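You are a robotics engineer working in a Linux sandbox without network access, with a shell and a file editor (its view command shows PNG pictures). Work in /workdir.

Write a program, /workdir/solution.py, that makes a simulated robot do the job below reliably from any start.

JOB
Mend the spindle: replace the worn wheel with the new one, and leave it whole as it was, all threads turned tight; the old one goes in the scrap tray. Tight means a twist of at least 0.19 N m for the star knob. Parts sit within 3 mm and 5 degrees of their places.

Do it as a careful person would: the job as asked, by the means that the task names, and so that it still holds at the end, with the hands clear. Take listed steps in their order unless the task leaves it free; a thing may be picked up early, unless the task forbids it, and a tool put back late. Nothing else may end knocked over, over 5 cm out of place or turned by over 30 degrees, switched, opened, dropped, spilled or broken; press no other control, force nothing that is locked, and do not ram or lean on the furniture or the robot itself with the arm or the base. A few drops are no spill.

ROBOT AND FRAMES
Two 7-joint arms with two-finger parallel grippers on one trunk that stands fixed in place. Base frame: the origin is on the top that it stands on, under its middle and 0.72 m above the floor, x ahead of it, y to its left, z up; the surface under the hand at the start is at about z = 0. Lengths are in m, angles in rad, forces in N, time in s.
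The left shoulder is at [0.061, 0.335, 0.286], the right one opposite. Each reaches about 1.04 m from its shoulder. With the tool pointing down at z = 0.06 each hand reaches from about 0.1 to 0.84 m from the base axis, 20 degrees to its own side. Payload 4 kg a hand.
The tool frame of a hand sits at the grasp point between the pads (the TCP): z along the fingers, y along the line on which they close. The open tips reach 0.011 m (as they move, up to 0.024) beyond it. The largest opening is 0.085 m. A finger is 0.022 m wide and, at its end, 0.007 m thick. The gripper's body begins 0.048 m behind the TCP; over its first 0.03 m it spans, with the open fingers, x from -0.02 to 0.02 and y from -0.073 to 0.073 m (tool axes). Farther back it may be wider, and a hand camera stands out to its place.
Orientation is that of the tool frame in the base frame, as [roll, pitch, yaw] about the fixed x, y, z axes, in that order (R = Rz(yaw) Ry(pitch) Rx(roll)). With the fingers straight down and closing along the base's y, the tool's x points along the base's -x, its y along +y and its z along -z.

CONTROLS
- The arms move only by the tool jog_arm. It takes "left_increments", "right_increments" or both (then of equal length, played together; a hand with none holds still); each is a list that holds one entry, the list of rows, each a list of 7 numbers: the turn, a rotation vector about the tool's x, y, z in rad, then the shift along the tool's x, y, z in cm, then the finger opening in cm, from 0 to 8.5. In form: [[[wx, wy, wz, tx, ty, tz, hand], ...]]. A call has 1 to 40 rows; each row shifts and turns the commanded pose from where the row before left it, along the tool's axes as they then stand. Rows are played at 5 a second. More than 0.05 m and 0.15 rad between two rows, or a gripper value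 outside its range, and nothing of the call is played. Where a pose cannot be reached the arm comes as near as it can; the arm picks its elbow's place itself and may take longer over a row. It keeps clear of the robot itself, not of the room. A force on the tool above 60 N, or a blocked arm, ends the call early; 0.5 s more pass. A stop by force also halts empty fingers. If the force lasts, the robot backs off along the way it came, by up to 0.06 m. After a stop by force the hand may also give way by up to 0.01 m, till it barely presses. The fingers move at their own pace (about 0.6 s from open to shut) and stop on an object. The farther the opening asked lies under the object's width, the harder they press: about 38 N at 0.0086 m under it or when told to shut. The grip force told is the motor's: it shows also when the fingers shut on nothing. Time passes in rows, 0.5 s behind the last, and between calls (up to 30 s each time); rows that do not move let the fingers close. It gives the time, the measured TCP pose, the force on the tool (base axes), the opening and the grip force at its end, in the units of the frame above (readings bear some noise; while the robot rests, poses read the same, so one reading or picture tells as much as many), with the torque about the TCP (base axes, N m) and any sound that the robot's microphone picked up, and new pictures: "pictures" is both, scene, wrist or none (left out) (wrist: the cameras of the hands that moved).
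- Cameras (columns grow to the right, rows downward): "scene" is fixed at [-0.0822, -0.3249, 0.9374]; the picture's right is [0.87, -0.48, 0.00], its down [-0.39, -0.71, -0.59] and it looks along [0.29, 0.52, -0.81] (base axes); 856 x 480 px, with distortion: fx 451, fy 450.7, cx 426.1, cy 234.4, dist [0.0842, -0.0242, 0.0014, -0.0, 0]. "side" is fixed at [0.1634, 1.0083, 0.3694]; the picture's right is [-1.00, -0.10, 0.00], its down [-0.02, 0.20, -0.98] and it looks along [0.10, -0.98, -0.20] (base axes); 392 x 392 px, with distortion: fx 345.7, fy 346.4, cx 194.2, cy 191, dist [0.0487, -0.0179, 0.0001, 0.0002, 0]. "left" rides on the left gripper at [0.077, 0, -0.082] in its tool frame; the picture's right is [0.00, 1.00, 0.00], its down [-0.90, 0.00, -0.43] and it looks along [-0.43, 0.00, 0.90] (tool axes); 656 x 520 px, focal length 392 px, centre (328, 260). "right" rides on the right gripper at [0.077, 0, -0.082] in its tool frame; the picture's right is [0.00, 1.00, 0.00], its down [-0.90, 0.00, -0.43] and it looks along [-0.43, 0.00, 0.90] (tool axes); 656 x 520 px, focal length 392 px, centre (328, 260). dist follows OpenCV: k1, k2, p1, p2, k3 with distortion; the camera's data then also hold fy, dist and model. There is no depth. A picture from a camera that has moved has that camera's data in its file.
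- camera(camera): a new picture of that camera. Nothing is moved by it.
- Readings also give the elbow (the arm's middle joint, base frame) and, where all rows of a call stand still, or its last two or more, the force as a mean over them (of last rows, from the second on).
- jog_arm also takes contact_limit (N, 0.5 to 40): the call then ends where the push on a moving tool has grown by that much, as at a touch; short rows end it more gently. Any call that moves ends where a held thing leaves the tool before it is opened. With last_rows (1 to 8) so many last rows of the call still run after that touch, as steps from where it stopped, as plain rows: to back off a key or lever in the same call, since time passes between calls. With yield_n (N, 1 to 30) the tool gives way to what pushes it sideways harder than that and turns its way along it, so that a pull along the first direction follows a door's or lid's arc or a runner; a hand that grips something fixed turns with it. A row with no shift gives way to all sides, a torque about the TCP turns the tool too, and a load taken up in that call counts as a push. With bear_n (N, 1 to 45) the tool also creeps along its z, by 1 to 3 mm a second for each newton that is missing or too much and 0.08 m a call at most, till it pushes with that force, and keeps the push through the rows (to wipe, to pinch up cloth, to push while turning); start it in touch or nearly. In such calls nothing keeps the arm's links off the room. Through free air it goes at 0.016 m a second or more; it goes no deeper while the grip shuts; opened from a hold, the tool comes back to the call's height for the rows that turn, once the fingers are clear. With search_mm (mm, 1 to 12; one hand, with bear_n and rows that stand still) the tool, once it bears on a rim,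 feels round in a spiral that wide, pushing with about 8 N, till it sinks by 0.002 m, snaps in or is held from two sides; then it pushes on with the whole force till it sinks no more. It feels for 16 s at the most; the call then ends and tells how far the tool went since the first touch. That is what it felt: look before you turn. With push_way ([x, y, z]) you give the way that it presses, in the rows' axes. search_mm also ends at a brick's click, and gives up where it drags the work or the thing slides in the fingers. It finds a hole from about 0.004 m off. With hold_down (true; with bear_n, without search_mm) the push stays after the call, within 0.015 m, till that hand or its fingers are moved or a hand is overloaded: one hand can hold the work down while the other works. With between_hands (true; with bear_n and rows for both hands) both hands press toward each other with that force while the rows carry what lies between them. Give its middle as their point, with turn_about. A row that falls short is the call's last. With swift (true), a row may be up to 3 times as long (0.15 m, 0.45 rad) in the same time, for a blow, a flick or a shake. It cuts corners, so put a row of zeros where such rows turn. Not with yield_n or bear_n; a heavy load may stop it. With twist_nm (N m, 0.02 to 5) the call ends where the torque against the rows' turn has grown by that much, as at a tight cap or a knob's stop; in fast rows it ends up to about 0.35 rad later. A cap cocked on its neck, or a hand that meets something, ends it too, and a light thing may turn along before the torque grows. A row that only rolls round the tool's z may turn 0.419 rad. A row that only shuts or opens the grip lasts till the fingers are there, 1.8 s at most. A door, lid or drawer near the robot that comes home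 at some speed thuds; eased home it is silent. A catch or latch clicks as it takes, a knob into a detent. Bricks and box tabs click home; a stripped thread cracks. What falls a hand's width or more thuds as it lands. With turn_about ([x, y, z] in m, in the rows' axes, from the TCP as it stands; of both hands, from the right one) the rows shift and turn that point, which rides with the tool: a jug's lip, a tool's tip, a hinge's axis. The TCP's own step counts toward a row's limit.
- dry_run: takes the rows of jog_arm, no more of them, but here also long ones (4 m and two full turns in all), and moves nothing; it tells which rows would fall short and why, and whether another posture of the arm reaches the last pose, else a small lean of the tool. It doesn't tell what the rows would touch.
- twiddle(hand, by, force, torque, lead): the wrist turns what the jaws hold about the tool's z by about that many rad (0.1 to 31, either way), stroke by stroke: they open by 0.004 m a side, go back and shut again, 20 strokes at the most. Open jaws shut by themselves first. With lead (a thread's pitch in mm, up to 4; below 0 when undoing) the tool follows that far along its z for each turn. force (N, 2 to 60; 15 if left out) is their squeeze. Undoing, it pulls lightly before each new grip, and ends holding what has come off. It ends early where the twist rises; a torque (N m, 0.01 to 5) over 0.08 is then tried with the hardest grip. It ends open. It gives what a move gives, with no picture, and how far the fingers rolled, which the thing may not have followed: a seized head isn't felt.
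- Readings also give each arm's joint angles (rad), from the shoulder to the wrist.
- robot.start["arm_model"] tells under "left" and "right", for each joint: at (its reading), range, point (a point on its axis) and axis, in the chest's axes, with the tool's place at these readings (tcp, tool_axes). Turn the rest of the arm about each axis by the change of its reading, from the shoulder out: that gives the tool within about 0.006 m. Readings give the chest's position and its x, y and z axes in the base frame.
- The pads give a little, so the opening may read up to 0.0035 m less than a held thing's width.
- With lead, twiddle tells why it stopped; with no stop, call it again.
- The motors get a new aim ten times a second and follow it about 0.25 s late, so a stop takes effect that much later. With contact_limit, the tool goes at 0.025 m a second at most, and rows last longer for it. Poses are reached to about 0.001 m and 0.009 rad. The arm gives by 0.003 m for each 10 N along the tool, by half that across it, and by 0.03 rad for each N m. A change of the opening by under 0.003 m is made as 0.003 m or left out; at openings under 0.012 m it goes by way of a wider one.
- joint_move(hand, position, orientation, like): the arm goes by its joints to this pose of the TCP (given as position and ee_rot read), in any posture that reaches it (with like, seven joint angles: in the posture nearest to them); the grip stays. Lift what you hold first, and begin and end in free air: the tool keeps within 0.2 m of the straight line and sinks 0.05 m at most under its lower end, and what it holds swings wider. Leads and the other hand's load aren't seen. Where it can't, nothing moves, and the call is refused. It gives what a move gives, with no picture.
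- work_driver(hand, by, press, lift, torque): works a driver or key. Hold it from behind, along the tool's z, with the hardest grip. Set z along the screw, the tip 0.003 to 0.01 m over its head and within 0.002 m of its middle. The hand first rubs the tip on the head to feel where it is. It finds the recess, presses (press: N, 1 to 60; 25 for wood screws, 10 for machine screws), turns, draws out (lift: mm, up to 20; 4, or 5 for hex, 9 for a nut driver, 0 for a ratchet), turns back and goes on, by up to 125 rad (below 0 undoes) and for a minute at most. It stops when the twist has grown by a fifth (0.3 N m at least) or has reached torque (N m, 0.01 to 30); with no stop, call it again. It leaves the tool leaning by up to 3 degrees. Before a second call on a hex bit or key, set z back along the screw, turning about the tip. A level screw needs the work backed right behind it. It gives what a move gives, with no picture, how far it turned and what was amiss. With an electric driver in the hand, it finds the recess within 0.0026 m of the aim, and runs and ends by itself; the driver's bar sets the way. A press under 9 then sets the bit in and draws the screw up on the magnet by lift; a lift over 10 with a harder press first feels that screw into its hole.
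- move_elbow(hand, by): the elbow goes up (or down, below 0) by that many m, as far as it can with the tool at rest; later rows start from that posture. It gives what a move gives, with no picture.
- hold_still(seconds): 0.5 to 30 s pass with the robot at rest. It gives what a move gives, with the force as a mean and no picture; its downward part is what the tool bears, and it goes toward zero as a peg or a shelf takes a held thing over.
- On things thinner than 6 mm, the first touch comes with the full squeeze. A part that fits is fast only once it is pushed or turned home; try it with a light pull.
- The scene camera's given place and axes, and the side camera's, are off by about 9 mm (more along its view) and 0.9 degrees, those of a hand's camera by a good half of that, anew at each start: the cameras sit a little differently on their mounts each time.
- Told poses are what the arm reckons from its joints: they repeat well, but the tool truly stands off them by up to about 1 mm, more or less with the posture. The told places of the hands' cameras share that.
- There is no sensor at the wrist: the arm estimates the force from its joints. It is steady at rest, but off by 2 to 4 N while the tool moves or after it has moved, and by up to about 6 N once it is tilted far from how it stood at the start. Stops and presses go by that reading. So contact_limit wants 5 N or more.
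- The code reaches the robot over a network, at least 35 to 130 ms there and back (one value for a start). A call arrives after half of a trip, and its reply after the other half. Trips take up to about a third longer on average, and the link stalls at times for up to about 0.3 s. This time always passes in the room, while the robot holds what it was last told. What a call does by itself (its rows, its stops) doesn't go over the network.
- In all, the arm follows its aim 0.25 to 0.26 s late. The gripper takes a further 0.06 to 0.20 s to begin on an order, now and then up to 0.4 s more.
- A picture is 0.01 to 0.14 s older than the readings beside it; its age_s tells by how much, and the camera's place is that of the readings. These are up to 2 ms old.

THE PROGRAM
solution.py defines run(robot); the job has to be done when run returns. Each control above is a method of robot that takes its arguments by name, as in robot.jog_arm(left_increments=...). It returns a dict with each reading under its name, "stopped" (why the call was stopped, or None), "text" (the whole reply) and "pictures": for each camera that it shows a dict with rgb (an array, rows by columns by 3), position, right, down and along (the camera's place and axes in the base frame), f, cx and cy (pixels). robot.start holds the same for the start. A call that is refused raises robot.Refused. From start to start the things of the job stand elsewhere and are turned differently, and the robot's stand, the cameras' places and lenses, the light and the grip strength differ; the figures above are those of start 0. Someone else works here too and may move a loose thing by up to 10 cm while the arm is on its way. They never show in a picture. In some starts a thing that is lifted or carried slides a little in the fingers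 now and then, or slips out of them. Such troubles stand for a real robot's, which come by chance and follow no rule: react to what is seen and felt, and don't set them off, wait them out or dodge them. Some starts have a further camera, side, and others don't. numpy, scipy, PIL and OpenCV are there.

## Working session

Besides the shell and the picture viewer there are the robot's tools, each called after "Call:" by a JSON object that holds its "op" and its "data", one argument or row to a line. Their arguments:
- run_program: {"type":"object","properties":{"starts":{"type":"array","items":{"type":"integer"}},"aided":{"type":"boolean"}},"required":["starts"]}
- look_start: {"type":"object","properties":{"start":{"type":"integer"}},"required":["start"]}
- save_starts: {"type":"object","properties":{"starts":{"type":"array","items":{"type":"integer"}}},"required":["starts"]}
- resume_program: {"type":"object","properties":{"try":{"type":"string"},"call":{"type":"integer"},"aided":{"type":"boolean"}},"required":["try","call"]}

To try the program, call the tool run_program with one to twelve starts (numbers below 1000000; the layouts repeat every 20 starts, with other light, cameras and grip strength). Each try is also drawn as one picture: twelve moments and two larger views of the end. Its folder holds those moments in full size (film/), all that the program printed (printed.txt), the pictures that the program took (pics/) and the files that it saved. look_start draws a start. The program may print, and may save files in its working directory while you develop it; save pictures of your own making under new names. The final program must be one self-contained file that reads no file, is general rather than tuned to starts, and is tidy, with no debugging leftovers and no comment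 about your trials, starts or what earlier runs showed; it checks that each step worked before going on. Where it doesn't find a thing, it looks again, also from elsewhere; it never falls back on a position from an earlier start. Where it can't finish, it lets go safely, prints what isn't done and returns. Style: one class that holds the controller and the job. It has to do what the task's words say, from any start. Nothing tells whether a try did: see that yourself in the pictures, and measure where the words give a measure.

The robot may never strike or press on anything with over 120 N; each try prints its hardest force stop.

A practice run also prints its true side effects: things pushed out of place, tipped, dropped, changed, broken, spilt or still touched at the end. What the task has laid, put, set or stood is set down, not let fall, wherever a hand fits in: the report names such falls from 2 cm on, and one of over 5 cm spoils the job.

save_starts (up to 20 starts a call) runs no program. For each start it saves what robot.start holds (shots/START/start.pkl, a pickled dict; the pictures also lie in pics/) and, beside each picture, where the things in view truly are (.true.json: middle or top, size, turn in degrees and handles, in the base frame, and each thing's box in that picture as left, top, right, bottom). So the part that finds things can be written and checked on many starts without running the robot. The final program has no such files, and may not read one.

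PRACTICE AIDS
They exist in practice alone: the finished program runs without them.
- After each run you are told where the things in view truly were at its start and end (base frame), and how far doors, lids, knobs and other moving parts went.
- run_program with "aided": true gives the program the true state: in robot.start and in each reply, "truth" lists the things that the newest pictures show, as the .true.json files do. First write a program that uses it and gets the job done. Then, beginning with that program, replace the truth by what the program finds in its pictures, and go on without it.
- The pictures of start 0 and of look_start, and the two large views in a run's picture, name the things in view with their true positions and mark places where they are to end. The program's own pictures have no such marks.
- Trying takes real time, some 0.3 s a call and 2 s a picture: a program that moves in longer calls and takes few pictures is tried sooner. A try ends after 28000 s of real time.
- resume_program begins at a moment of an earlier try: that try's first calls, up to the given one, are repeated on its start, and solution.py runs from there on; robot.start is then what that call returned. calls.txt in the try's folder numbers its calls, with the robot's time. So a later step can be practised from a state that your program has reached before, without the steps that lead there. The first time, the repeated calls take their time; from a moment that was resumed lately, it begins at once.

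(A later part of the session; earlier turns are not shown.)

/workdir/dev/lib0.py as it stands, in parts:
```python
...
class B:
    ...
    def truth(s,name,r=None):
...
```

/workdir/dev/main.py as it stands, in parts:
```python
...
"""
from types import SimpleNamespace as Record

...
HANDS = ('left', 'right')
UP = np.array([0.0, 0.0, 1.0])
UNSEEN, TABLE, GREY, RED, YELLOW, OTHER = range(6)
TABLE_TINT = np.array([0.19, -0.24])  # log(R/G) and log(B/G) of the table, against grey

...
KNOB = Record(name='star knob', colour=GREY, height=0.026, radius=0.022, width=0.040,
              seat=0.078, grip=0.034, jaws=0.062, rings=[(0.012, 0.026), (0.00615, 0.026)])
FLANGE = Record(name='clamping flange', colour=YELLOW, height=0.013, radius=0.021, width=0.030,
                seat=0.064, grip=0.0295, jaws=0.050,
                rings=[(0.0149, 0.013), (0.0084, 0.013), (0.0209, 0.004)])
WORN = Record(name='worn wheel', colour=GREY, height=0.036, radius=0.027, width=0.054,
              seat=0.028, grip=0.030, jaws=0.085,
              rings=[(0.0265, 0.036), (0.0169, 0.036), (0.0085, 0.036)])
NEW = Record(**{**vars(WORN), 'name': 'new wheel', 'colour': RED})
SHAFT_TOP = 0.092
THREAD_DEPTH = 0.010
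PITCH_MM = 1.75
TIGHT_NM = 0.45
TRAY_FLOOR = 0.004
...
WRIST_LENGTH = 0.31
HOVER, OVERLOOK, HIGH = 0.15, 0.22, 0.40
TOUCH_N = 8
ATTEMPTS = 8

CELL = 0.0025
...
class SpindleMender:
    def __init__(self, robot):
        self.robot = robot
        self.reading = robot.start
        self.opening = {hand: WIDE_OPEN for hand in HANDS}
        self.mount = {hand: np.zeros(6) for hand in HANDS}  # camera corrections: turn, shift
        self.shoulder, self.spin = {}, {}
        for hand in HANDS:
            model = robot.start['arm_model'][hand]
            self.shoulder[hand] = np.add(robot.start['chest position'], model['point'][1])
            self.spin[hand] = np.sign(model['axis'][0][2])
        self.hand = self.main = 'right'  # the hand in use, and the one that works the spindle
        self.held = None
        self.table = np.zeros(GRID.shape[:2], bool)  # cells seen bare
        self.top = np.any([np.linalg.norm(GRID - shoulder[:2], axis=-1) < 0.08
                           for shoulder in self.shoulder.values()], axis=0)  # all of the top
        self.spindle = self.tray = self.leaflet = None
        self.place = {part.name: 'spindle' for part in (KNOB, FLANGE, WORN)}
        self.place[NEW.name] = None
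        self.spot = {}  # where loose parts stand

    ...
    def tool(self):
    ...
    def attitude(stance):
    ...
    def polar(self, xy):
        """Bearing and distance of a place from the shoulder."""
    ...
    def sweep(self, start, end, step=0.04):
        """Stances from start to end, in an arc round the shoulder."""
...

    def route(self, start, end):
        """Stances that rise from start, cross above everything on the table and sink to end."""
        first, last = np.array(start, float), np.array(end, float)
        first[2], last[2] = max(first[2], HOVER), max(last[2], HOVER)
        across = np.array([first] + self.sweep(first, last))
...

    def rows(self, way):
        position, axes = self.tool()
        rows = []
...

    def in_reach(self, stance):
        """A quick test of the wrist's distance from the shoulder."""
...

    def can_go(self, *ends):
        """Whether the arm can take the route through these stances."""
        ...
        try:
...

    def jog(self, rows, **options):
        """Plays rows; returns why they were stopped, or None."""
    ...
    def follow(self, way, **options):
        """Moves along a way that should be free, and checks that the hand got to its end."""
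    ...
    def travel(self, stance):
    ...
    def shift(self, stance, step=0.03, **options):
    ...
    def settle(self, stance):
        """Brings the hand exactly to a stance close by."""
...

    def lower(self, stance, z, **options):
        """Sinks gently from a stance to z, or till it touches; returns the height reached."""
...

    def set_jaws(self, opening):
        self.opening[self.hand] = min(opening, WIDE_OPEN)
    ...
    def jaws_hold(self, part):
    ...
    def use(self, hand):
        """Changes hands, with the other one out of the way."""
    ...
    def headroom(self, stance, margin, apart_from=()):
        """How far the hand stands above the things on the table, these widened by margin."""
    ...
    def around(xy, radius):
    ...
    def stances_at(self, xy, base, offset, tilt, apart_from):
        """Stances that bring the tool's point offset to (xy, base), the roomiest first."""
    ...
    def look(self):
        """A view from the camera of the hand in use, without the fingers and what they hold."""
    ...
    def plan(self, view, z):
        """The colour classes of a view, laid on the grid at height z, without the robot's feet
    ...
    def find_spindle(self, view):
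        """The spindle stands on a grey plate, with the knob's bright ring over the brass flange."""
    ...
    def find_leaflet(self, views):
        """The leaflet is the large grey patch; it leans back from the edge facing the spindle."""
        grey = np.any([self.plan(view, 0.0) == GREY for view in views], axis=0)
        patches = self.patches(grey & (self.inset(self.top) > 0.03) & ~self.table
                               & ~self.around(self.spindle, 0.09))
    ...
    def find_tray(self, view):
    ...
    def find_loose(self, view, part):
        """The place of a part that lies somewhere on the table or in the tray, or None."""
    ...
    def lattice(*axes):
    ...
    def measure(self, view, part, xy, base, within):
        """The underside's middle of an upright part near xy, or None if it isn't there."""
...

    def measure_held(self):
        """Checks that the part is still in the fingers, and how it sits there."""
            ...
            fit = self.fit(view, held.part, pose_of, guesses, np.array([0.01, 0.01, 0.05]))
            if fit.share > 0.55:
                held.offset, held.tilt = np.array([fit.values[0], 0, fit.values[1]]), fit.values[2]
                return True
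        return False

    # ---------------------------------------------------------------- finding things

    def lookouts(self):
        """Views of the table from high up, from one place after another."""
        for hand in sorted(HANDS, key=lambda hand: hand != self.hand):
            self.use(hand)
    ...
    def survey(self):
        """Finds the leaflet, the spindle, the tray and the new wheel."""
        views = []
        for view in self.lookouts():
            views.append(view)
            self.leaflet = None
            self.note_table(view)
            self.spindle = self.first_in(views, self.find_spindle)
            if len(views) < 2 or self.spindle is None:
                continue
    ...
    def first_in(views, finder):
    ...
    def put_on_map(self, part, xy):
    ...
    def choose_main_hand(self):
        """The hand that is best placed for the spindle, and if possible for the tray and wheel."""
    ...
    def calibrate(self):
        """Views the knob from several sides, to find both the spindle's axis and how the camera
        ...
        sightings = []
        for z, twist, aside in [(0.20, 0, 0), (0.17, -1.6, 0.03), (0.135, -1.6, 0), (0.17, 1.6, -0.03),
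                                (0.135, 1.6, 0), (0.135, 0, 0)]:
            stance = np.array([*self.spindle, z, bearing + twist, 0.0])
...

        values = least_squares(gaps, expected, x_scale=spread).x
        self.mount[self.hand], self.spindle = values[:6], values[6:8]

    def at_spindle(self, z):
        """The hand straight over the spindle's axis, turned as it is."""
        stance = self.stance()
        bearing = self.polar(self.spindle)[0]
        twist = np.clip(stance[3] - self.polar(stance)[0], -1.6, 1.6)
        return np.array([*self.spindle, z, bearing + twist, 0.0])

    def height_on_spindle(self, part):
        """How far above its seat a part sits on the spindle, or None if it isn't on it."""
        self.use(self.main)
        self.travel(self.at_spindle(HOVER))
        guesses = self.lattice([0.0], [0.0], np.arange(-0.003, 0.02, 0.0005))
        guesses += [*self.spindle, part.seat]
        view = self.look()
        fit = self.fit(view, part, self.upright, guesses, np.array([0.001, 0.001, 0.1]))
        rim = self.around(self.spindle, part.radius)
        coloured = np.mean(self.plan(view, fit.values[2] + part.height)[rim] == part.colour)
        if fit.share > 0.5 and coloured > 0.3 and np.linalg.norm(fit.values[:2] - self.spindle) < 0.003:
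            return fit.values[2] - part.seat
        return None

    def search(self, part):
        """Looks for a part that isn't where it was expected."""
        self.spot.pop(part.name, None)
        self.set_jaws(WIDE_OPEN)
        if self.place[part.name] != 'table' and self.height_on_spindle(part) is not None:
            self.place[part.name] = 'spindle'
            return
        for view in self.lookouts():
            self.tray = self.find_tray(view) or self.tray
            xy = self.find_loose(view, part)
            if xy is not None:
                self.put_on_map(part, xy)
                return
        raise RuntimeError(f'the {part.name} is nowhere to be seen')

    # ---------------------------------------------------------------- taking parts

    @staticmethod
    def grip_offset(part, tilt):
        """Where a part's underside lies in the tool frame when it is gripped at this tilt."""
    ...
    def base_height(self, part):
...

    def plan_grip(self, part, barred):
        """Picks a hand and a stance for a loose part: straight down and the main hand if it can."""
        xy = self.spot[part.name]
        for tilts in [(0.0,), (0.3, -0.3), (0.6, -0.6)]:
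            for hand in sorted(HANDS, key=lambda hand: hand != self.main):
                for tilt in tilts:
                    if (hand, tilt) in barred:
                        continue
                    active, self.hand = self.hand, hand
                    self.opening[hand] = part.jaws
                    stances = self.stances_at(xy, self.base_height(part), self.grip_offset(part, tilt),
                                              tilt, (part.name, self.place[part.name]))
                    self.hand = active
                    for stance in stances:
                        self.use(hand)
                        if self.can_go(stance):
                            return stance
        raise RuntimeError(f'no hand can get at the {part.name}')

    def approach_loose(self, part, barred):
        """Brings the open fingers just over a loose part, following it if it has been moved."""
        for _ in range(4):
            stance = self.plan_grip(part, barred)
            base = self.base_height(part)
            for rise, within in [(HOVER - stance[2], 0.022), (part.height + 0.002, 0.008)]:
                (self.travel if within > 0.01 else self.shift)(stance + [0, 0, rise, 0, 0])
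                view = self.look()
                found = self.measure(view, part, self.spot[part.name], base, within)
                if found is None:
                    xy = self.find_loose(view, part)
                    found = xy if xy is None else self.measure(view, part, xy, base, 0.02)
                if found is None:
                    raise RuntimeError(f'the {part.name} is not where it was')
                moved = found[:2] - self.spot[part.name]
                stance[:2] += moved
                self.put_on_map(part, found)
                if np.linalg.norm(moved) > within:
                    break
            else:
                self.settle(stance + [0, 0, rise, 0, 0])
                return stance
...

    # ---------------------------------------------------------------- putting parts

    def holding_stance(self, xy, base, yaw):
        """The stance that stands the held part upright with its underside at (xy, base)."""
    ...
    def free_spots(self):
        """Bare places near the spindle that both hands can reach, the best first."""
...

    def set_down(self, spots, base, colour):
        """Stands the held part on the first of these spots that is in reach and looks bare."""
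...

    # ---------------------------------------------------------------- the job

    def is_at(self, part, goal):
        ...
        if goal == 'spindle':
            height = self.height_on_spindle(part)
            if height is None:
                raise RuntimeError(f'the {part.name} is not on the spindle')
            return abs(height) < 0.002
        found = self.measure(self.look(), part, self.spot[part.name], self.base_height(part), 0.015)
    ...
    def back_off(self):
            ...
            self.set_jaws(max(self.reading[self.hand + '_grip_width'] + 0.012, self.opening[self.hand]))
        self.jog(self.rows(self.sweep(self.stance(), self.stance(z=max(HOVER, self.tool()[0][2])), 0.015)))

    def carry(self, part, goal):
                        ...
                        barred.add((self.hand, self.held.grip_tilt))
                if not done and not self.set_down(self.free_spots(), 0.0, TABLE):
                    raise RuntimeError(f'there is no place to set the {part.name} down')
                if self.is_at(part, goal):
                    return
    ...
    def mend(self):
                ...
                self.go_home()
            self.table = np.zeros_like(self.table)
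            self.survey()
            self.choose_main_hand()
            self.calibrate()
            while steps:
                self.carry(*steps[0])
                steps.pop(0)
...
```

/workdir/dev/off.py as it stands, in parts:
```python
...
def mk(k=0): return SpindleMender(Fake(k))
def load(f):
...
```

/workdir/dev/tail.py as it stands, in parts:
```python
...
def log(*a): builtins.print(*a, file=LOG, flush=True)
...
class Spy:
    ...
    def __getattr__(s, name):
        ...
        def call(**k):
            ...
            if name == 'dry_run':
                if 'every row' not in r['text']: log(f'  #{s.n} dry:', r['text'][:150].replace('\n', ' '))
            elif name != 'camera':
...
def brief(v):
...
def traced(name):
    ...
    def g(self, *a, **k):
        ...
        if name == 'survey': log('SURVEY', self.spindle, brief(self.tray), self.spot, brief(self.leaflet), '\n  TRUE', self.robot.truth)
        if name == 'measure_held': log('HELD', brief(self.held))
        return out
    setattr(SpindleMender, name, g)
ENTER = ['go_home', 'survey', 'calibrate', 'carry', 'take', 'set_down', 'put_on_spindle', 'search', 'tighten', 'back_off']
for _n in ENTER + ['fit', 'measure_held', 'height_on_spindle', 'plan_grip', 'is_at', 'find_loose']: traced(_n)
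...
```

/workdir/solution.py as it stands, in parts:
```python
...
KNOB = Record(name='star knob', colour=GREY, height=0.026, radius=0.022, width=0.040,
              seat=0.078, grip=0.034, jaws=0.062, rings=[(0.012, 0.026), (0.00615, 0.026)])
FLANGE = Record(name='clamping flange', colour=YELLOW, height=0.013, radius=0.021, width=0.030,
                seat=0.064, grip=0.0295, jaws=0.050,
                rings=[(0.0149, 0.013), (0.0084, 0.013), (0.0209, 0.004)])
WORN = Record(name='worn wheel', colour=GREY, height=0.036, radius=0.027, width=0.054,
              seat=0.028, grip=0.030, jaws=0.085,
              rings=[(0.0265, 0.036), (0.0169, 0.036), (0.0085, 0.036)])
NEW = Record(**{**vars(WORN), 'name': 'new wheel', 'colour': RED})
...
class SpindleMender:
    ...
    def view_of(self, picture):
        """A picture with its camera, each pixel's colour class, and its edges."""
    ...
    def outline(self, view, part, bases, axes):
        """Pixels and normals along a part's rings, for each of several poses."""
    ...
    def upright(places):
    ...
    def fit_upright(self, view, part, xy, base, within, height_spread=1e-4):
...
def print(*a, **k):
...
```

```bash
cd /workdir && grep -n -A42 ">carry new wheel" runs/012_start19/log.txt | sed 's/F=\[[^]]*\]//;s/Tz=[-0-9.]*//' | cut -c1-210 | awk '!/dry:/ || ++n<4'; grep "dry:" runs/012_start19/log.txt | sed 's/.*dry: //;s/[0-9.]\+/N/g' | sort | uniq -c | sort -rn | head -8 | cut -c1-170
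```

```text
128:>carry new wheel spindle
129->take new wheel set()
130-  #112 t=371 jog_ l p=[0.3351 0.4515 0.4006] w=0.0853   q=[ 0.2 -0.1  0.6  1.6  0.   1.6 -0. ] 
131-  #113 dry: right hand would fall short: row 31, 32 (row 31: the arm would meet the other arm; short by 0.03 m and 0.052 rad; no clear posture reaches the last po
132-  #114 dry: right hand would fall short: row 31, 32 (row 31: the arm would meet the other arm; short by 0.019 m and 0.035 rad; no clear posture reaches the last p
133-  #115 dry: right hand would fall short: row 31, 32 (row 31: the arm would meet the other arm; short by 0.035 m and 0.07 rad; no clear posture reaches the last po
149-<plan_grip new wheel = [0.0598 0.2174 0.0316 0.9591 0.3   ]
150-  #132 t=380 jog_ r p=[0.0616 0.2158 0.1493] w=0.0853   q=[ 1.2  0.7 -0.7  1.6  0.9  0.9 -1.4] 
151-<fit new wheel = fit [0.0644 0.2274 0.0054] share 0.99
152-  #134 t=381 jog_ r p=[0.0602 0.2241 0.0701] w=0.0853   q=[ 1.3  0.8 -0.6  1.7  1.   0.8 -1.5] 
153-<fit new wheel = fit [0.0655 0.2269 0.0063] share 0.97
154-  #136 t=382 jog_ r p=[0.0634 0.2232 0.0698] w=0.0853   q=[ 1.3  0.8 -0.6  1.7  1.   0.8 -1.5] 
155-  #137 t=383 jog_ r p=[0.0627 0.2225 0.0696] w=0.0853   q=[ 1.3  0.8 -0.6  1.7  1.   0.8 -1.5] 
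156-  #138 t=384 jog_ r p=[0.0632 0.2239 0.0699] w=0.0853   q=[ 1.3  0.8 -0.6  1.7  1.   0.8 -1.5] 
157-  #139 t=386 jog_ r p=[0.0624 0.2231 0.0315] w=0.0853   q=[ 1.3  0.9 -0.6  1.7  1.1  0.7 -1.6] 
158-  #140 t=387 jog_ r p=[0.0626 0.2233 0.032 ] w=0.0853   q=[ 1.3  0.9 -0.6  1.7  1.1  0.7 -1.6] 
159-  #141 t=388 jog_ r p=[0.0627 0.2233 0.032 ] w=0.0853   q=[ 1.3  0.9 -0.6  1.7  1.1  0.7 -1.6] 
160-  #142 t=388 jog_ r p=[0.0631 0.222  0.0315] w=0.0853   q=[ 1.3  0.9 -0.6  1.7  1.1  0.7 -1.6] 
161-  #143 t=390 jog_ r p=[0.063  0.2217 0.0316] w=0.0536   q=[ 1.3  0.9 -0.6  1.7  1.1  0.7 -1.6] 
162-  #144 t=392 jog_ r p=[0.0624 0.2222 0.0996] w=0.0536   q=[ 1.3  0.8 -0.7  1.7  1.   0.8 -1.5] inhand=[-4.4 -0.2 12.9] tilt=0 ['right hand out of reach, approached as far as the arm can: row 7 (row 7: the a
163-PRINT new wheel: the right hand stopped on its way: no reach
164->back_off
165-  #145 t=392 jog_ r p=[0.0624 0.2221 0.0998] w=0.0536   q=[ 1.3  0.8 -0.7  1.7  1.   0.8 -1.5] inhand=[-4.4 -0.3 13.1] tilt=1 ['right hand out of reach, approached as far as the arm can: row 1 (row 1: the a
166->put_on_spindle
167-<put_on_spindle = False
168->set_down . 0.0 1
    280 right hand would fall short: row N, N (row N: the arm would meet the other arm; short by N m and N rad; another posture of the arm reaches the l
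      3 right hand would fall short: row N, N (row N: the arm would meet the other arm; short by N m and N rad; no clear posture reaches the last po
      2 right hand would fall short: row N, N, N (row N: the arm would meet the other arm; short by N m and N rad; no clear posture reaches the la
      2 right hand would fall short: row N, N (row N: the arm would meet the robot's body; short by N m and N rad; no clear posture reaches the last 
      2 right hand would fall short: row N, N (row N: the arm would meet the other arm; short by N m and N rad; no clear posture reaches the last p
      2 right hand would fall short: row N (row N: the arm would meet the other arm; short by N m and N rad; another posture of the arm reaches the l
      1 right hand would fall short: row N, N, N, N, N (row N: the arm would meet the other arm; short by N m and N rad; no clear posture reache
      1 right hand would fall short: row N, N, N, N (row N: the arm would meet the other arm; short by N m and N rad; no clear posture reaches th
```

```bash
cd /workdir && cat > dev/e10.py <<'E'
def run(robot):
    b=B(robot); h='left'
    def st(tag):
        l=b.last; tr=[t for t in l['truth'] if t['name']=='star knob' and 'centre' in t]
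        print(tag,l[h+'_position'],'F',l[h+'_contact_force'],'Tz',l[h+'_torque'][2],'w',l[h+'_grip_width'],[(t['centre'][2],t['yaw'],t['tilt']) for t in tr],l['stopped'])
    def j(row,n=1,**k): b.last=robot.jog_arm(left_increments=[[row]*n],pictures='none',**k)
    robot.camera(camera=h)
    j([0,0,0,0,0,0.23,6.2]); st('down')
    j([0,0,0,0,0,0,2.8],2); st('grip')
    for i in range(12):
        j([0,0,0,0,0,-0.1,2.8]); st('pull')
        if abs(b.last[h+'_contact_force'][2])>28: break
E
cat dev/lib0.py dev/e10.py > solution.py
cat > dev/t3.py <<'E'
from off import *
m=mk(0); S=[]
MOUNT=np.array([0.0002,-0.0018,0.0015,0.001,-0.0033,-0.0009])
L=[('002_start0/a%d'%i,KNOB) for i in (1,2,3,4,5)]+[('004_start0/c2',KNOB),('004_start0/c3',FLANGE),('004_start0/c4',FLANGE),('005_start0/f0',FLANGE),('005_start0/f2',FLANGE),('006_start0/g6',FLANGE),('006_start0/g7',FLANGE),('005_start0/f3',WORN),('005_start0/f4',WORN),('005_start0/f8',WORN),('006_start0/g0',NEW),('006_start0/g1',NEW),('006_start0/g2',NEW),('006_start0/g4',NEW)]
for f,p in L:
    pic,T,rd=load('../runs/'+f+'.pkl'); v=m.view_of(pic); v.mount=MOUNT; c=T[p.name].copy(); z=c[2]-p.height/2
    z=min([0,0.004,p.seat],key=lambda q:abs(q-z)); c[2]=z
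    fit=m.fit_upright(v,p,c[:2],z,0.006,0.002); S.append((f,v,p,fit,c))
K=[KNOB,FLANGE,WORN,NEW]
r0=np.array([r for p in K for r,h in p.rings])
def res(x,show=False):
    i=6
    for p in K:
        p.rings=[(x[i+k],h) for k,(r,h) in enumerate(p.rings)]; i+=len(p.rings)
    out=[x[:3]/0.01*3,x[3:6]/0.005*3]
    for f,v,p,fit,c in S:
        v.mount=x[:6]; d=x[i:i+3]; i+=3
        px=m.outline(v,p,*m.upright((c+d)[None]))[0][0]
        g=np.sum((px-fit.edges)*fit.normals,axis=1); g=g*(abs(g)<1.5) if show else g
        out+= [g[fit.good], d/[0.0005,0.0005,0.0003]*3]
        if show: print(f,p.name[:6],(d*1000).round(1),'share %.2f rms %.2f'%(fit.share,np.sqrt(np.mean(g[fit.good]**2))))
    return np.concatenate(out)
x0=np.r_[MOUNT,r0,np.zeros(3*len(S))]
x=least_squares(res,x0,x_scale=0.001).x; res(x,True)
print(x[:6]); print([(p.name,[round(float(r)*1000,2) for r,h in p.rings]) for p in K])
E
cd dev && python3 t3.py
```

```text
002_start0/a1 star k [0.1 0.  0. ] share 0.97 rms 0.25
002_start0/a2 star k [0.1 0.  0. ] share 0.94 rms 0.14
002_start0/a3 star k [-0.1  0.  -0. ] share 1.00 rms 0.18
002_start0/a4 star k [-0.  -0.2 -0.1] share 1.00 rms 0.22
002_start0/a5 star k [-0.1 -0.3 -0.3] share 1.00 rms 0.32
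004_start0/c2 star k [0.4 0.3 0.1] share 1.00 rms 0.21
004_start0/c3 clampi [0.2 0.1 0. ] share 0.77 rms 0.49
004_start0/c4 clampi [-0.   0.2  0.1] share 0.74 rms 0.56
005_start0/f0 clampi [0.6 0.5 0. ] share 0.64 rms 0.65
005_start0/f2 clampi [0.4 0.3 0.1] share 0.88 rms 0.50
006_start0/g6 clampi [-0.3  0.2  0. ] share 0.82 rms 0.50
006_start0/g7 clampi [-0.3  0.6 -0. ] share 0.72 rms 0.53
005_start0/f3 worn w [-0.3 -0.3 -0. ] share 0.78 rms 0.48
005_start0/f4 worn w [-0.1  0.2 -0. ] share 0.78 rms 0.44
005_start0/f8 worn w [0.1 0.5 0. ] share 0.91 rms 0.43
006_start0/g0 new wh [ 0.5 -0.3 -0. ] share 0.94 rms 0.39
006_start0/g1 new wh [ 0.4 -0.3  0. ] share 0.95 rms 0.42
006_start0/g2 new wh [ 0.6 -0.5  0.1] share 0.75 rms 0.48
006_start0/g4 new wh [ 0.3 -0.5 -0. ] share 0.81 rms 0.44
[-0.0082  0.0005 -0.0055  0.001  -0.0054 -0.002 ]
[('star knob', [12.11, 6.25]), ('clamping flange', [14.97, 8.37, 20.97]), ('worn wheel', [26.39, 16.86, 8.53]), ('new wheel', [26.48, 16.98, 8.57])]
```

Call:
{"op": "resume_program", "data": {
  "try": "012_start1",
  "call": 63,
  "aided": true
}}

```text
start 1: the program ran to its end; ended at 334 s after 15 calls; force stops 0; side effects: ws knob is still touched; picture: runs/013_start1/film.png
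truly, at the start (base frame, m): spacer ring middle [0.228, -0.168, 0.024], turned -45.0 degrees; new wheel middle [0.117, -0.02, 0.018], turned 62.0 degrees; clamping flange middle [0.228, -0.168, 0.071], turned -45.0 degrees; star knob middle [0.228, -0.168, 0.091], turned -45.0 degrees; worn wheel middle [0.228, -0.168, 0.046], turned -45.0 degrees; scrap tray top [0.402, -0.305, 0.004], turned -45.0 degrees; leaflet middle [0.421, -0.048, 0.133], turned -39.0 degrees; scrap tray middle [0.402, -0.305, 0.013], turned -45.0 degrees
truly, at the end (base frame, m): spacer ring middle [0.228, -0.168, 0.024], turned -45.0 degrees; new wheel middle [0.117, -0.02, 0.018], turned 62.0 degrees; clamping flange middle [0.228, -0.168, 0.071], turned -45.0 degrees; star knob middle [0.228, -0.168, 0.112], turned -47.0 degrees; worn wheel middle [0.228, -0.168, 0.046], turned -45.0 degrees; scrap tray top [0.402, -0.305, 0.004], turned -45.0 degrees; leaflet middle [0.421, -0.048, 0.133], turned -39.0 degrees; scrap tray middle [0.402, -0.305, 0.013], turned -45.0 degrees
down [0.2287, -0.1678, 0.1225] F [0.5, -1.7, -1.4] Tz -0.06 w 0.0631 [(0.101, -47.0, 0)] None
grip [0.2287, -0.1678, 0.1227] F [0.5, -1.6, -0.9] Tz -0.06 w 0.0405 [(0.101, -47.0, 0)] None
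pull [0.2287, -0.1678, 0.1227] F [0.6, -2.2, -1.8] Tz -0.07 w 0.0405 [(0.101, -47.0, 0)] None
pull [0.2287, -0.1678, 0.1237] F [-1.0, -1.2, -1.2] Tz -0.06 w 0.0405 [(0.102, -47.0, 0)] None
pull [0.2289, -0.168, 0.1248] F [-0.8, -1.6, -1.4] Tz -0.07 w 0.0405 [(0.103, -47.0, 0)] None
pull [0.2289, -0.1677, 0.1256] F [-0.4, -1.8, -2.0] Tz -0.07 w 0.0405 [(0.104, -47.0, 0)] None
pull [0.2288, -0.1678, 0.1267] F [-0.3, -2.1, -2.5] Tz -0.02 w 0.0405 [(0.105, -47.0, 0)] None
pull [0.2288, -0.1676, 0.1277] F [-0.1, -2.2, -1.9] Tz -0.06 w 0.0405 [(0.106, -47.0, 0)] None
pull [0.2288, -0.1678, 0.1286] F [0.0, -1.9, -1.9] Tz -0.05 w 0.0405 [(0.107, -47.0, 0)] None
pull [0.2287, -0.1679, 0.1302] F [0.6, -2.2, -1.4] Tz -0.11 w 0.0405 [(0.108, -47.0, 0)] None
pull [0.2287, -0.1678, 0.1312] F [0.9, -2.3, -1.3] Tz -0.09 w 0.0405 [(0.109, -47.0, 0)] None
pull [0.2287, -0.1678, 0.1319] F [1.3, -2.2, -1.6] Tz -0.12 w 0.0405 [(0.11, -47.0, 0)] None
pull [0.2288, -0.1679, 0.1329] F [1.4, -2.0, -1.0] Tz -0.12 w 0.0405 [(0.111, -47.0, 0)] None
pull [0.2286, -0.1678, 0.134] F [1.2, -1.9, -0.4] Tz -0.15 w 0.0405 [(0.112, -47.0, 0)] None
```

```bash
cd /workdir/dev && python3 - <<'E'
s=open('main.py').read()
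def rep(a,b,n=1):
    global s
    assert s.count(a)>=1,a
    s=s.replace(a,b)
def block(start,end,new):
    global s
    a=s.index(start); b=s.index(end,a); s=s[:a]+new+s[b:]
rep("[(0.012, 0.026), (0.00615, 0.026)]","[(0.01205, 0.026), (0.0062, 0.026)]")
rep("[(0.0149, 0.013), (0.0084, 0.013), (0.0209, 0.004)]","[(0.01495, 0.013), (0.00835, 0.013), (0.02095, 0.004)]")
rep("[(0.0265, 0.036), (0.0169, 0.036), (0.0085, 0.036)]","[(0.0264, 0.036), (0.0169, 0.036), (0.00855, 0.036)]")
rep("HOVER, OVERLOOK, HIGH = 0.15, 0.22, 0.40","HOVER, HIGH = 0.15, 0.40")
rep("ATTEMPTS = 8","ATTEMPTS = 10")
block("    def route(self","    def rows(self",'''    def drawn_back(self, stance, z):
        """The stance, drawn back along its fingers till it is at least at height z."""
        fingers = self.attitude(stance)[:, 2]
        return stance + np.r_[fingers * max(z - stance[2], 0) / fingers[2], 0, 0]

    def route(self, start, end):
        """Stances that rise from start, cross above everything on the table and sink to end."""
        first, last = self.drawn_back(start, HOVER), self.drawn_back(end, HOVER)
        across = np.array([first] + self.sweep(first, last))
        heights = across[:, 2] + [max(0.0, 0.015 - self.headroom(s, 0.02)) for s in across]
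        across[:, 2] = np.minimum(np.maximum.accumulate(heights),
                                  np.maximum.accumulate(heights[::-1])[::-1])
        corners = [start, *across, end]
        return [stance for a, b in zip(corners, corners[1:])
                if not np.allclose(a, b) for stance in self.sweep(a, b, 0.045)]

''')
block("    def can_go(self","    def jog(self",'''    def can_follow(self, way):
        rows = self.rows(way[::-(len(way) // 40 + 1)][::-1])
        try:
            return not rows or 'fall short' not in self.robot.dry_run(
                **{self.hand + '_increments': [rows]})['text']
        except self.robot.Refused:
            return False

    def can_go(self, stance, slack=0.0):
        """Whether the arm can travel to a stance, with that much to spare on every side."""
        spare = [stance + [*(slack * side), 0, 0, 0] for side in SIDES if slack]
        return self.in_reach(stance) and self.can_follow(self.route(self.stance(), stance) + spare)

''')
rep("UP = np.array([0.0, 0.0, 1.0])\n","UP = np.array([0.0, 0.0, 1.0])\nSIDES = np.array([(1, 0), (0, 1), (-1, 0), (0, -1)])\n")
block("    def lower(self","    def set_jaws",'''    def feel_to(self, stance):
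        """Moves gently toward a stance till it touches something; returns the height reached."""
        self.jog(self.rows(self.sweep(self.stance(), stance, 0.005)), contact_limit=TOUCH_N)
        return self.tool()[0][2]

    def rise(self, step=0.03):
        """Draws the hand back from the work, slanting if the robot itself is in the way."""
        start = self.stance()
        ways = [self.sweep(start, self.drawn_back(start, HOVER) + [*aside, 0, 0, 0], step)
                for aside in [(0, 0), *(0.04 * SIDES)]]
        self.follow(next((way for way in ways if self.can_follow(way)), ways[0]))

''')
block("    def measure_held(self","    # ---------------------------------------------------------------- finding things",'''    def fit_held(self, view, sway, spread):
        """Fits the held part's underside [x, y, z] and tilt in the tool frame, or returns None."""
        position, axes = self.tool()

        def pose_of(values):
            tilt = values[:, 3]
            return (position + values[:, :3] @ axes.T,
                    np.stack([np.sin(tilt), 0 * tilt, -np.cos(tilt)], axis=1) @ axes.T)

        guesses = np.r_[self.held.offset, self.held.tilt] + self.lattice(
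            *(np.linspace(-reach, reach, count) if reach else [0.0]
              for reach, count in zip(sway, (21, 5, 11, 5))))
        fit = self.fit(view, self.held.part, pose_of, guesses, np.array(spread))
        return fit.values if fit.share > 0.5 else None

    def note_grip(self):
        """Learns how the part sits in the fingers while it still stands at its known height, and
        how far a fit that doesn't know this errs."""
        view = self.look()
        sway = (0.007, 0.002, 0, 0) if view.mount.any() else (0.01, 0.008, 0.008, 0)
        known = self.fit_held(view, sway, (0.01, 0.01, 1e-4, 1e-3))
        if known is not None and view.mount.any():
            self.held.offset = known[:3]
        free = self.fit_held(view, sway, (0.01, 0.01, 0.01, 0.1))
        if free is not None:
            self.held.bias = free - np.r_[self.held.offset, self.held.tilt]

    def measure_held(self):
        """Checks that the part is still in the fingers; returns whether it could see how it sits."""
        held = self.held
        if not self.jaws_hold(held.part):
            raise RuntimeError(f'the {held.part.name} has left the fingers')
        view = self.look()
        view.origin = view.origin - self.tool()[1] @ held.bias[:3]
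        for scale in (1, 3):
            sway = (scale * 0.005, 0.001, scale * 0.005, scale * 0.12)
            values = self.fit_held(view, sway, (0.01, 0.01, 0.01, 0.1))
            if values is not None:
                held.offset, held.tilt = values[:3], values[3] - held.bias[3]
                return True
        return False

''')
rep('''            self.spindle = self.first_in(views, self.find_spindle)
''','''            if self.spindle is None:
                self.spindle = self.find_spindle(view)
''')
rep('''        for z, twist, aside in [(0.20, 0, 0), (0.17, -1.6, 0.03), (0.135, -1.6, 0), (0.17, 1.6, -0.03),
                                (0.135, 1.6, 0), (0.135, 0, 0)]:''','''        for z, twist, aside in [(0.27, 0, 0), (0.22, -1.6, 0.04), (0.125, -1.6, 0), (0.22, 1.6, -0.04),
                                (0.125, 1.6, 0), (0.19, 0, 0), (0.115, 0, 0)]:''')
rep('''            if fit.share > 0.55:
                sightings.append((view, fit))
''','''            if fit.share > 0.55:
                sightings.append((view, fit))
                if len(sightings) == 1:
                    self.spindle = fit.values[:2]
''')
rep('''        values = least_squares(gaps, expected, x_scale=spread).x
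        self.mount[self.hand], self.spindle = values[:6], values[6:8]
''','''        values = least_squares(gaps, expected, x_scale=spread).x
        # The last view is from where parts are put on, so what it still errs by cancels there.
        view = sightings[-1][0]
        view.mount = self.mount[self.hand] = values[:6]
        self.spindle = self.fit_upright(view, KNOB, values[6:8], KNOB.seat, 0.003).values[:2]
''')
block("    def at_spindle(self","    def search(self",'''    def at_spindle(self, z):
        return np.array([*self.spindle, z, self.polar(self.spindle)[0], 0.0])

    def height_on_spindle(self, part):
        """How far above its seat the hand's camera sees a part on the spindle, or None."""
        guesses = self.lattice([-0.0007, 0, 0.0007], [-0.0007, 0, 0.0007],
                               np.arange(-0.003, 0.02, 0.0005)) + [*self.spindle, part.seat]
        view = self.look()
        fit = self.fit(view, part, self.upright, guesses, np.array([0.0002, 0.0002, 0.1]))
        seen = self.plan(view, fit.values[2] + part.height)[self.around(self.spindle, part.radius)]
        if (fit.share > 0.45 and np.sum(seen == part.colour) >= 0.3 * np.sum(seen != UNSEEN)
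                and np.linalg.norm(fit.values[:2] - self.spindle) < 0.003):
            return fit.values[2] - part.seat
        return None

    def inspect_spindle(self, part):
        self.use(self.main)
        self.travel(self.at_spindle(HOVER))
        return self.height_on_spindle(part)

    def overlook(self, xy):
        """A view of a place and what is round it, past whatever the hand holds; or None."""
        for height in (0.25, 0.19):
            for stance in self.stances_at(xy, 0.0, np.array([0.04, 0, height]), 0.0, ())[:4]:
                if self.can_go(stance):
                    self.travel(stance)
                    return self.look()
        return None

    def locate_tray(self):
        view = self.overlook(self.tray.centre)
        for view in chain([view] if view else [], self.lookouts([self.hand])):
            tray = self.find_tray(view)
            if tray:
                self.tray = tray
                return

''')
rep("from types import","from itertools import chain\nfrom types import")
rep('''    def lookouts(self):
        """Views of the table from high up, from one place after another."""
        for hand in sorted(HANDS, key=lambda hand: hand != self.hand):''','''    def lookouts(self, hands=HANDS):
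        """Views of the table from high up, from one place after another."""
        for hand in sorted(hands, key=lambda hand: hand != self.hand):''')
rep("!= 'table' and self.height_on_spindle(part) is not None","!= 'table' and self.inspect_spindle(part) is not None")
rep("            height = self.height_on_spindle(part)\n            if height is None:\n                raise RuntimeError(f'the {part.name} is not on the spindle')\n            return abs(height) < 0.002",
    "            height = self.inspect_spindle(part)\n            if height is None:\n                raise RuntimeError(f'the {part.name} is not on the spindle')\n            return abs(height) < 0.003")
block("    def plan_grip(self","    # ---------------------------------------------------------------- putting parts",'''    def plan_grip(self, part, barred):
        """Picks a hand and a stance for a loose part: straight down and the main hand if it can."""
        xy = self.spot[part.name]
        hands = sorted(HANDS, key=lambda hand: hand != self.main)
        for slack, tilts, hand in product((0.015, 0.0), [(0.0,), (0.3, -0.3, 0.6, -0.6)], hands):
            for tilt in (tilt for tilt in tilts if (hand, tilt) not in barred):
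                active, self.hand = self.hand, hand
                self.opening[hand] = part.jaws
                stances = self.stances_at(xy, self.base_height(part), self.grip_offset(part, tilt),
                                          tilt, (part.name, self.place[part.name]))
                self.hand = active
                for stance in stances:
                    self.use(hand)
                    if self.can_go(stance, slack):
                        return stance
        raise RuntimeError(f'no hand can get at the {part.name}')

    def approach_loose(self, part, barred):
        """Brings the open fingers just over a loose part, following it if it has been moved."""
        for _ in range(4):
            stance = self.plan_grip(part, barred)
            base, above = self.base_height(part), stance[2] + part.height + 0.002
            for move, z, within in [(self.travel, HOVER, 0.02), (self.shift, above, 0.008)]:
                move(self.drawn_back(stance, z))
                view = self.look()
                found = self.measure(view, part, self.spot[part.name], base, within)
                if found is None:
                    xy = self.find_loose(view, part)
                    found = xy if xy is None else self.measure(view, part, xy, base, 0.02)
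                if found is None:
                    raise RuntimeError(f'the {part.name} is not where it was')
                moved = found[:2] - self.spot[part.name]
                stance[:2] += moved
                self.put_on_map(part, found)
                if np.linalg.norm(moved) > within:
                    break
            else:
                self.shift(self.drawn_back(stance, above))
                return stance
        raise RuntimeError(f'the {part.name} does not stay put')

    def grip(self, part, stance):
        """Lowers the open fingers round a part and shuts them on it."""
        if self.feel_to(stance) > stance[2] + 0.003:
            raise RuntimeError(f'the fingers met something beside the {part.name}')
        self.settle(stance)
        self.set_jaws(part.width - SQUEEZE)
        if not self.jaws_hold(part):
            raise RuntimeError(f'the fingers missed the {part.name}')

    def take(self, part, barred):
        """Grips a part where it is and lifts it clear."""
        mounted = self.place[part.name] == 'spindle'
        if mounted:
            height = self.inspect_spindle(part)
            if height is None:
                raise RuntimeError(f'the {part.name} is not on the spindle')
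            self.opening[self.hand] = part.jaws
            stance = self.at_spindle(part.seat + part.grip + (height if height > 0.003 else 0))
            self.shift(self.drawn_back(stance, stance[2] + 0.028))
        else:
            stance = self.approach_loose(part, barred)
        self.grip(part, stance)
        if mounted and part is KNOB:
            self.unscrew()
        self.held = Record(part=part, offset=self.grip_offset(part, stance[4]), tilt=stance[4],
                           grip_tilt=stance[4], bias=np.zeros(4))
        self.spot.pop(part.name, None)
        if mounted:
            self.shift(self.stance(z=HOVER), 0.012)
        else:
            self.note_grip()
            self.rise(0.015)

    def twiddle(self, turn, torque):
        """One go of turning the knob on its thread; returns why it ended early, or ''."""
        self.reading = self.robot.twiddle(hand=self.hand, by=turn, force=20, torque=torque,
                                          lead=float(np.copysign(PITCH_MM, turn)))
        return self.reading['stopped'] or ''

    def follow_knob(self):
        """Sets the open fingers level with the knob; returns how far it is above its seat."""
        self.opening[self.hand] = KNOB.jaws
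        height = self.height_on_spindle(KNOB)
        if height is None:
            raise RuntimeError('the star knob is not on the spindle')
        self.settle(np.array([*self.spindle, KNOB.seat + KNOB.grip + height, self.stance()[3], 0]))
        return height

    def lifts_off(self):
        """Tries the gripped knob with a light pull."""
        start = self.stance()
        if self.feel_to(start + [0, 0, 0.008, 0, 0]) > start[2] + 0.006 and self.jaws_hold(KNOB):
            return True
        self.shift(start)
        return False

    def unscrew(self):
        """Turns the gripped knob off its thread, and ends holding it."""
        height = self.tool()[0][2] - KNOB.seat - KNOB.grip
        for _ in range(12):
            left = (THREAD_DEPTH - height) * 1000 / PITCH_MM * 2 * np.pi
            if left < 2.5:
                self.set_jaws(KNOB.width - SQUEEZE)
                if self.lifts_off():
                    return
            if 'come off' in self.twiddle(-float(np.clip(left, 1.0, 2 * np.pi)), 0.6):
                self.opening[self.hand] = KNOB.width - SQUEEZE
                return
            height = self.follow_knob()
        raise RuntimeError('the star knob does not come off')

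''')
rep("from itertools import chain","from itertools import chain, product")
rep("TOUCH_N = 8\n","TOUCH_N = 8\nSQUEEZE = 0.012  # how far under a part's width the jaws are told to shut\n")
block("    def set_down(self","    # ---------------------------------------------------------------- the job",'''    def set_down(self, xy, base, apart_from=()):
        """Stands the held part at a place; returns False if the hand can't get there."""
        held = self.held
        stances = self.stances_at(xy, base, held.offset, held.tilt, apart_from)[:6]
        stance = next((s for s in stances if self.can_go(s, 0.005)), None)
        if stance is None:
            return False
        self.travel(stance + [0, 0, 0.04, 0, 0])
        self.measure_held()
        stance = self.holding_stance(xy, base, stance[3])
        self.shift(stance + [0, 0, 0.015, 0, 0])
        if self.feel_to(stance - [0, 0, 0.008, 0, 0]) > stance[2] + 0.008:
            raise RuntimeError(f'the {held.part.name} met something on its way down')
        self.put_on_map(held.part, xy)
        self.let_go()
        return True

    def let_go(self):
        """Opens the fingers a little and draws them clear."""
        part, self.held = self.held.part, None
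        self.set_jaws(part.width + 0.012)
        self.rise()

    def put_on_table(self):
        for xy in self.free_spots():
            view = self.overlook(xy)
            if view:
                seen = self.plan(view, 0.0)[self.around(xy, 0.04)]
                if np.mean((seen != TABLE) & (seen != UNSEEN)) > 0.05:
                    self.table[self.around(xy, 0.02)] = False
                elif self.set_down(xy, 0.0):
                    return
        raise RuntimeError(f'there is no place to set the {self.held.part.name} down')

    def put_in_tray(self):
        """Returns False if the part must be gripped anew for that."""
        if self.stances_at(self.tray.centre, TRAY_FLOOR, self.held.offset, self.held.tilt, ('tray',)):
            self.locate_tray()
            if self.set_down(self.tray.centre, TRAY_FLOOR, ('tray',)):
                return True
        return False

    def put_on_spindle(self):
        """Slips the held part on the shaft; returns False if it must be gripped anew for that."""
        held, part = self.held, self.held.part
        if self.hand != self.main or abs(held.tilt) > 0.25:
            return False
        yaw = self.at_spindle(HOVER)[3]
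        self.travel(self.holding_stance(self.spindle, SHAFT_TOP + 0.02, yaw))
        if not self.measure_held() or abs(held.tilt) > 0.25:
            return False
        if part is KNOB and (abs(held.tilt) > 0.05 or abs(held.offset[0]) > 0.0015):
            return False
        self.settle(self.holding_stance(self.spindle, SHAFT_TOP + 0.005, yaw))
        rest = part.seat + (THREAD_DEPTH if part is KNOB else 0)
        stance = self.holding_stance(self.spindle, rest, yaw)
        if self.feel_to(stance - [0, 0, 0.004, 0, 0]) > stance[2] + 0.0025:
            raise RuntimeError(f'the {part.name} caught on the shaft')
        self.place[part.name] = 'spindle'
        if part is KNOB:
            self.held = None
            self.screw_down()
            self.rise()
        else:
            self.let_go()
        return True

    def screw_down(self):
        """Runs the knob down its thread and turns it tight."""
        for _ in range(10):
            stop = self.twiddle(2 * np.pi, 0.3)
            if self.follow_knob() < 0.0012 and stop and self.tighten():
                return
        raise RuntimeError('the star knob does not come tight')

    def tighten(self):
        """Turns the knob on by small steps; returns whether the wrist felt it firm on its seat."""
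        stance = self.stance()
        stance[3] = self.at_spindle(HOVER)[3] + 0.6
        self.shift(stance + [0, 0, 0, 0.05, 0])
        self.settle(stance)
        idle = self.reading[self.hand + '_torque'][2]
        self.set_jaws(KNOB.width - SQUEEZE)
        twist = 0.0
        for _ in range(30):
            self.jog([[0, 0, 0.04, 0, 0, 0, self.opening[self.hand] * 100]])
            twist = self.reading[self.hand + '_torque'][2] - idle
            if twist > TIGHT_NM:
                break
        self.set_jaws(KNOB.jaws)
        return twist > TIGHT_NM

''')
rep("        self.jog(self.rows(self.sweep(self.stance(), self.stance(z=max(HOVER, self.tool()[0][2])), 0.015)))\n","        with suppress(RuntimeError):\n            self.rise(0.015)\n")
rep("from itertools","from contextlib import suppress\nfrom itertools")
rep('''                if not done and not self.set_down(self.free_spots(), 0.0, TABLE):
                    raise RuntimeError(f'there is no place to set the {part.name} down')
''','''                if not done:
                    self.put_on_table()
''')
rep('''            self.table = np.zeros_like(self.table)
            self.survey()
            self.choose_main_hand()
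            self.calibrate()
''','''            self.survey()
            self.choose_main_hand()
            self.calibrate()
            self.survey()
''')
rep('''        views = []
        for view in self.lookouts():
            views.append(view)
            self.leaflet = None
''','''        views = []
        self.table = np.zeros_like(self.table)
        for view in self.lookouts():
            views.append(view)
''')
rep('''        grey = np.any([self.plan(view, 0.0) == GREY for view in views], axis=0)
''','''        self.leaflet = None
        grey = np.any([self.plan(view, 0.0) == GREY for view in views], axis=0)
''')
open('main.py','w').write(s)
t=open('tail.py').read()
t=t.replace("'set_down', 'put_on_spindle'","'set_down', 'put_on_spindle', 'put_in_tray', 'note_grip'")
t=t.replace("if name == 'measure_held': log('HELD', brief(self.held))","""if name in ('measure_held', 'note_grip'):
            h = self.held; p, R = self.tool(); tr = self.robot.truth.get(h.part.name)
            log('HELD', h.part.name, (h.offset * 1000).round(1), round(h.tilt, 3), 'bias', (h.bias * 1000).round(1), 'true', tr and ((R.T @ (tr[0] - [0, 0, h.part.height / 2] - p) * 1000).round(1), tr[1]))""")
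t=t.replace("r['text'][:150]","r['text'][11:130]")
open('tail.py','w').write(t)
E
python3 -c "import main" && cat main.py tail.py > ../solution.py
```

```text
(no output)
```

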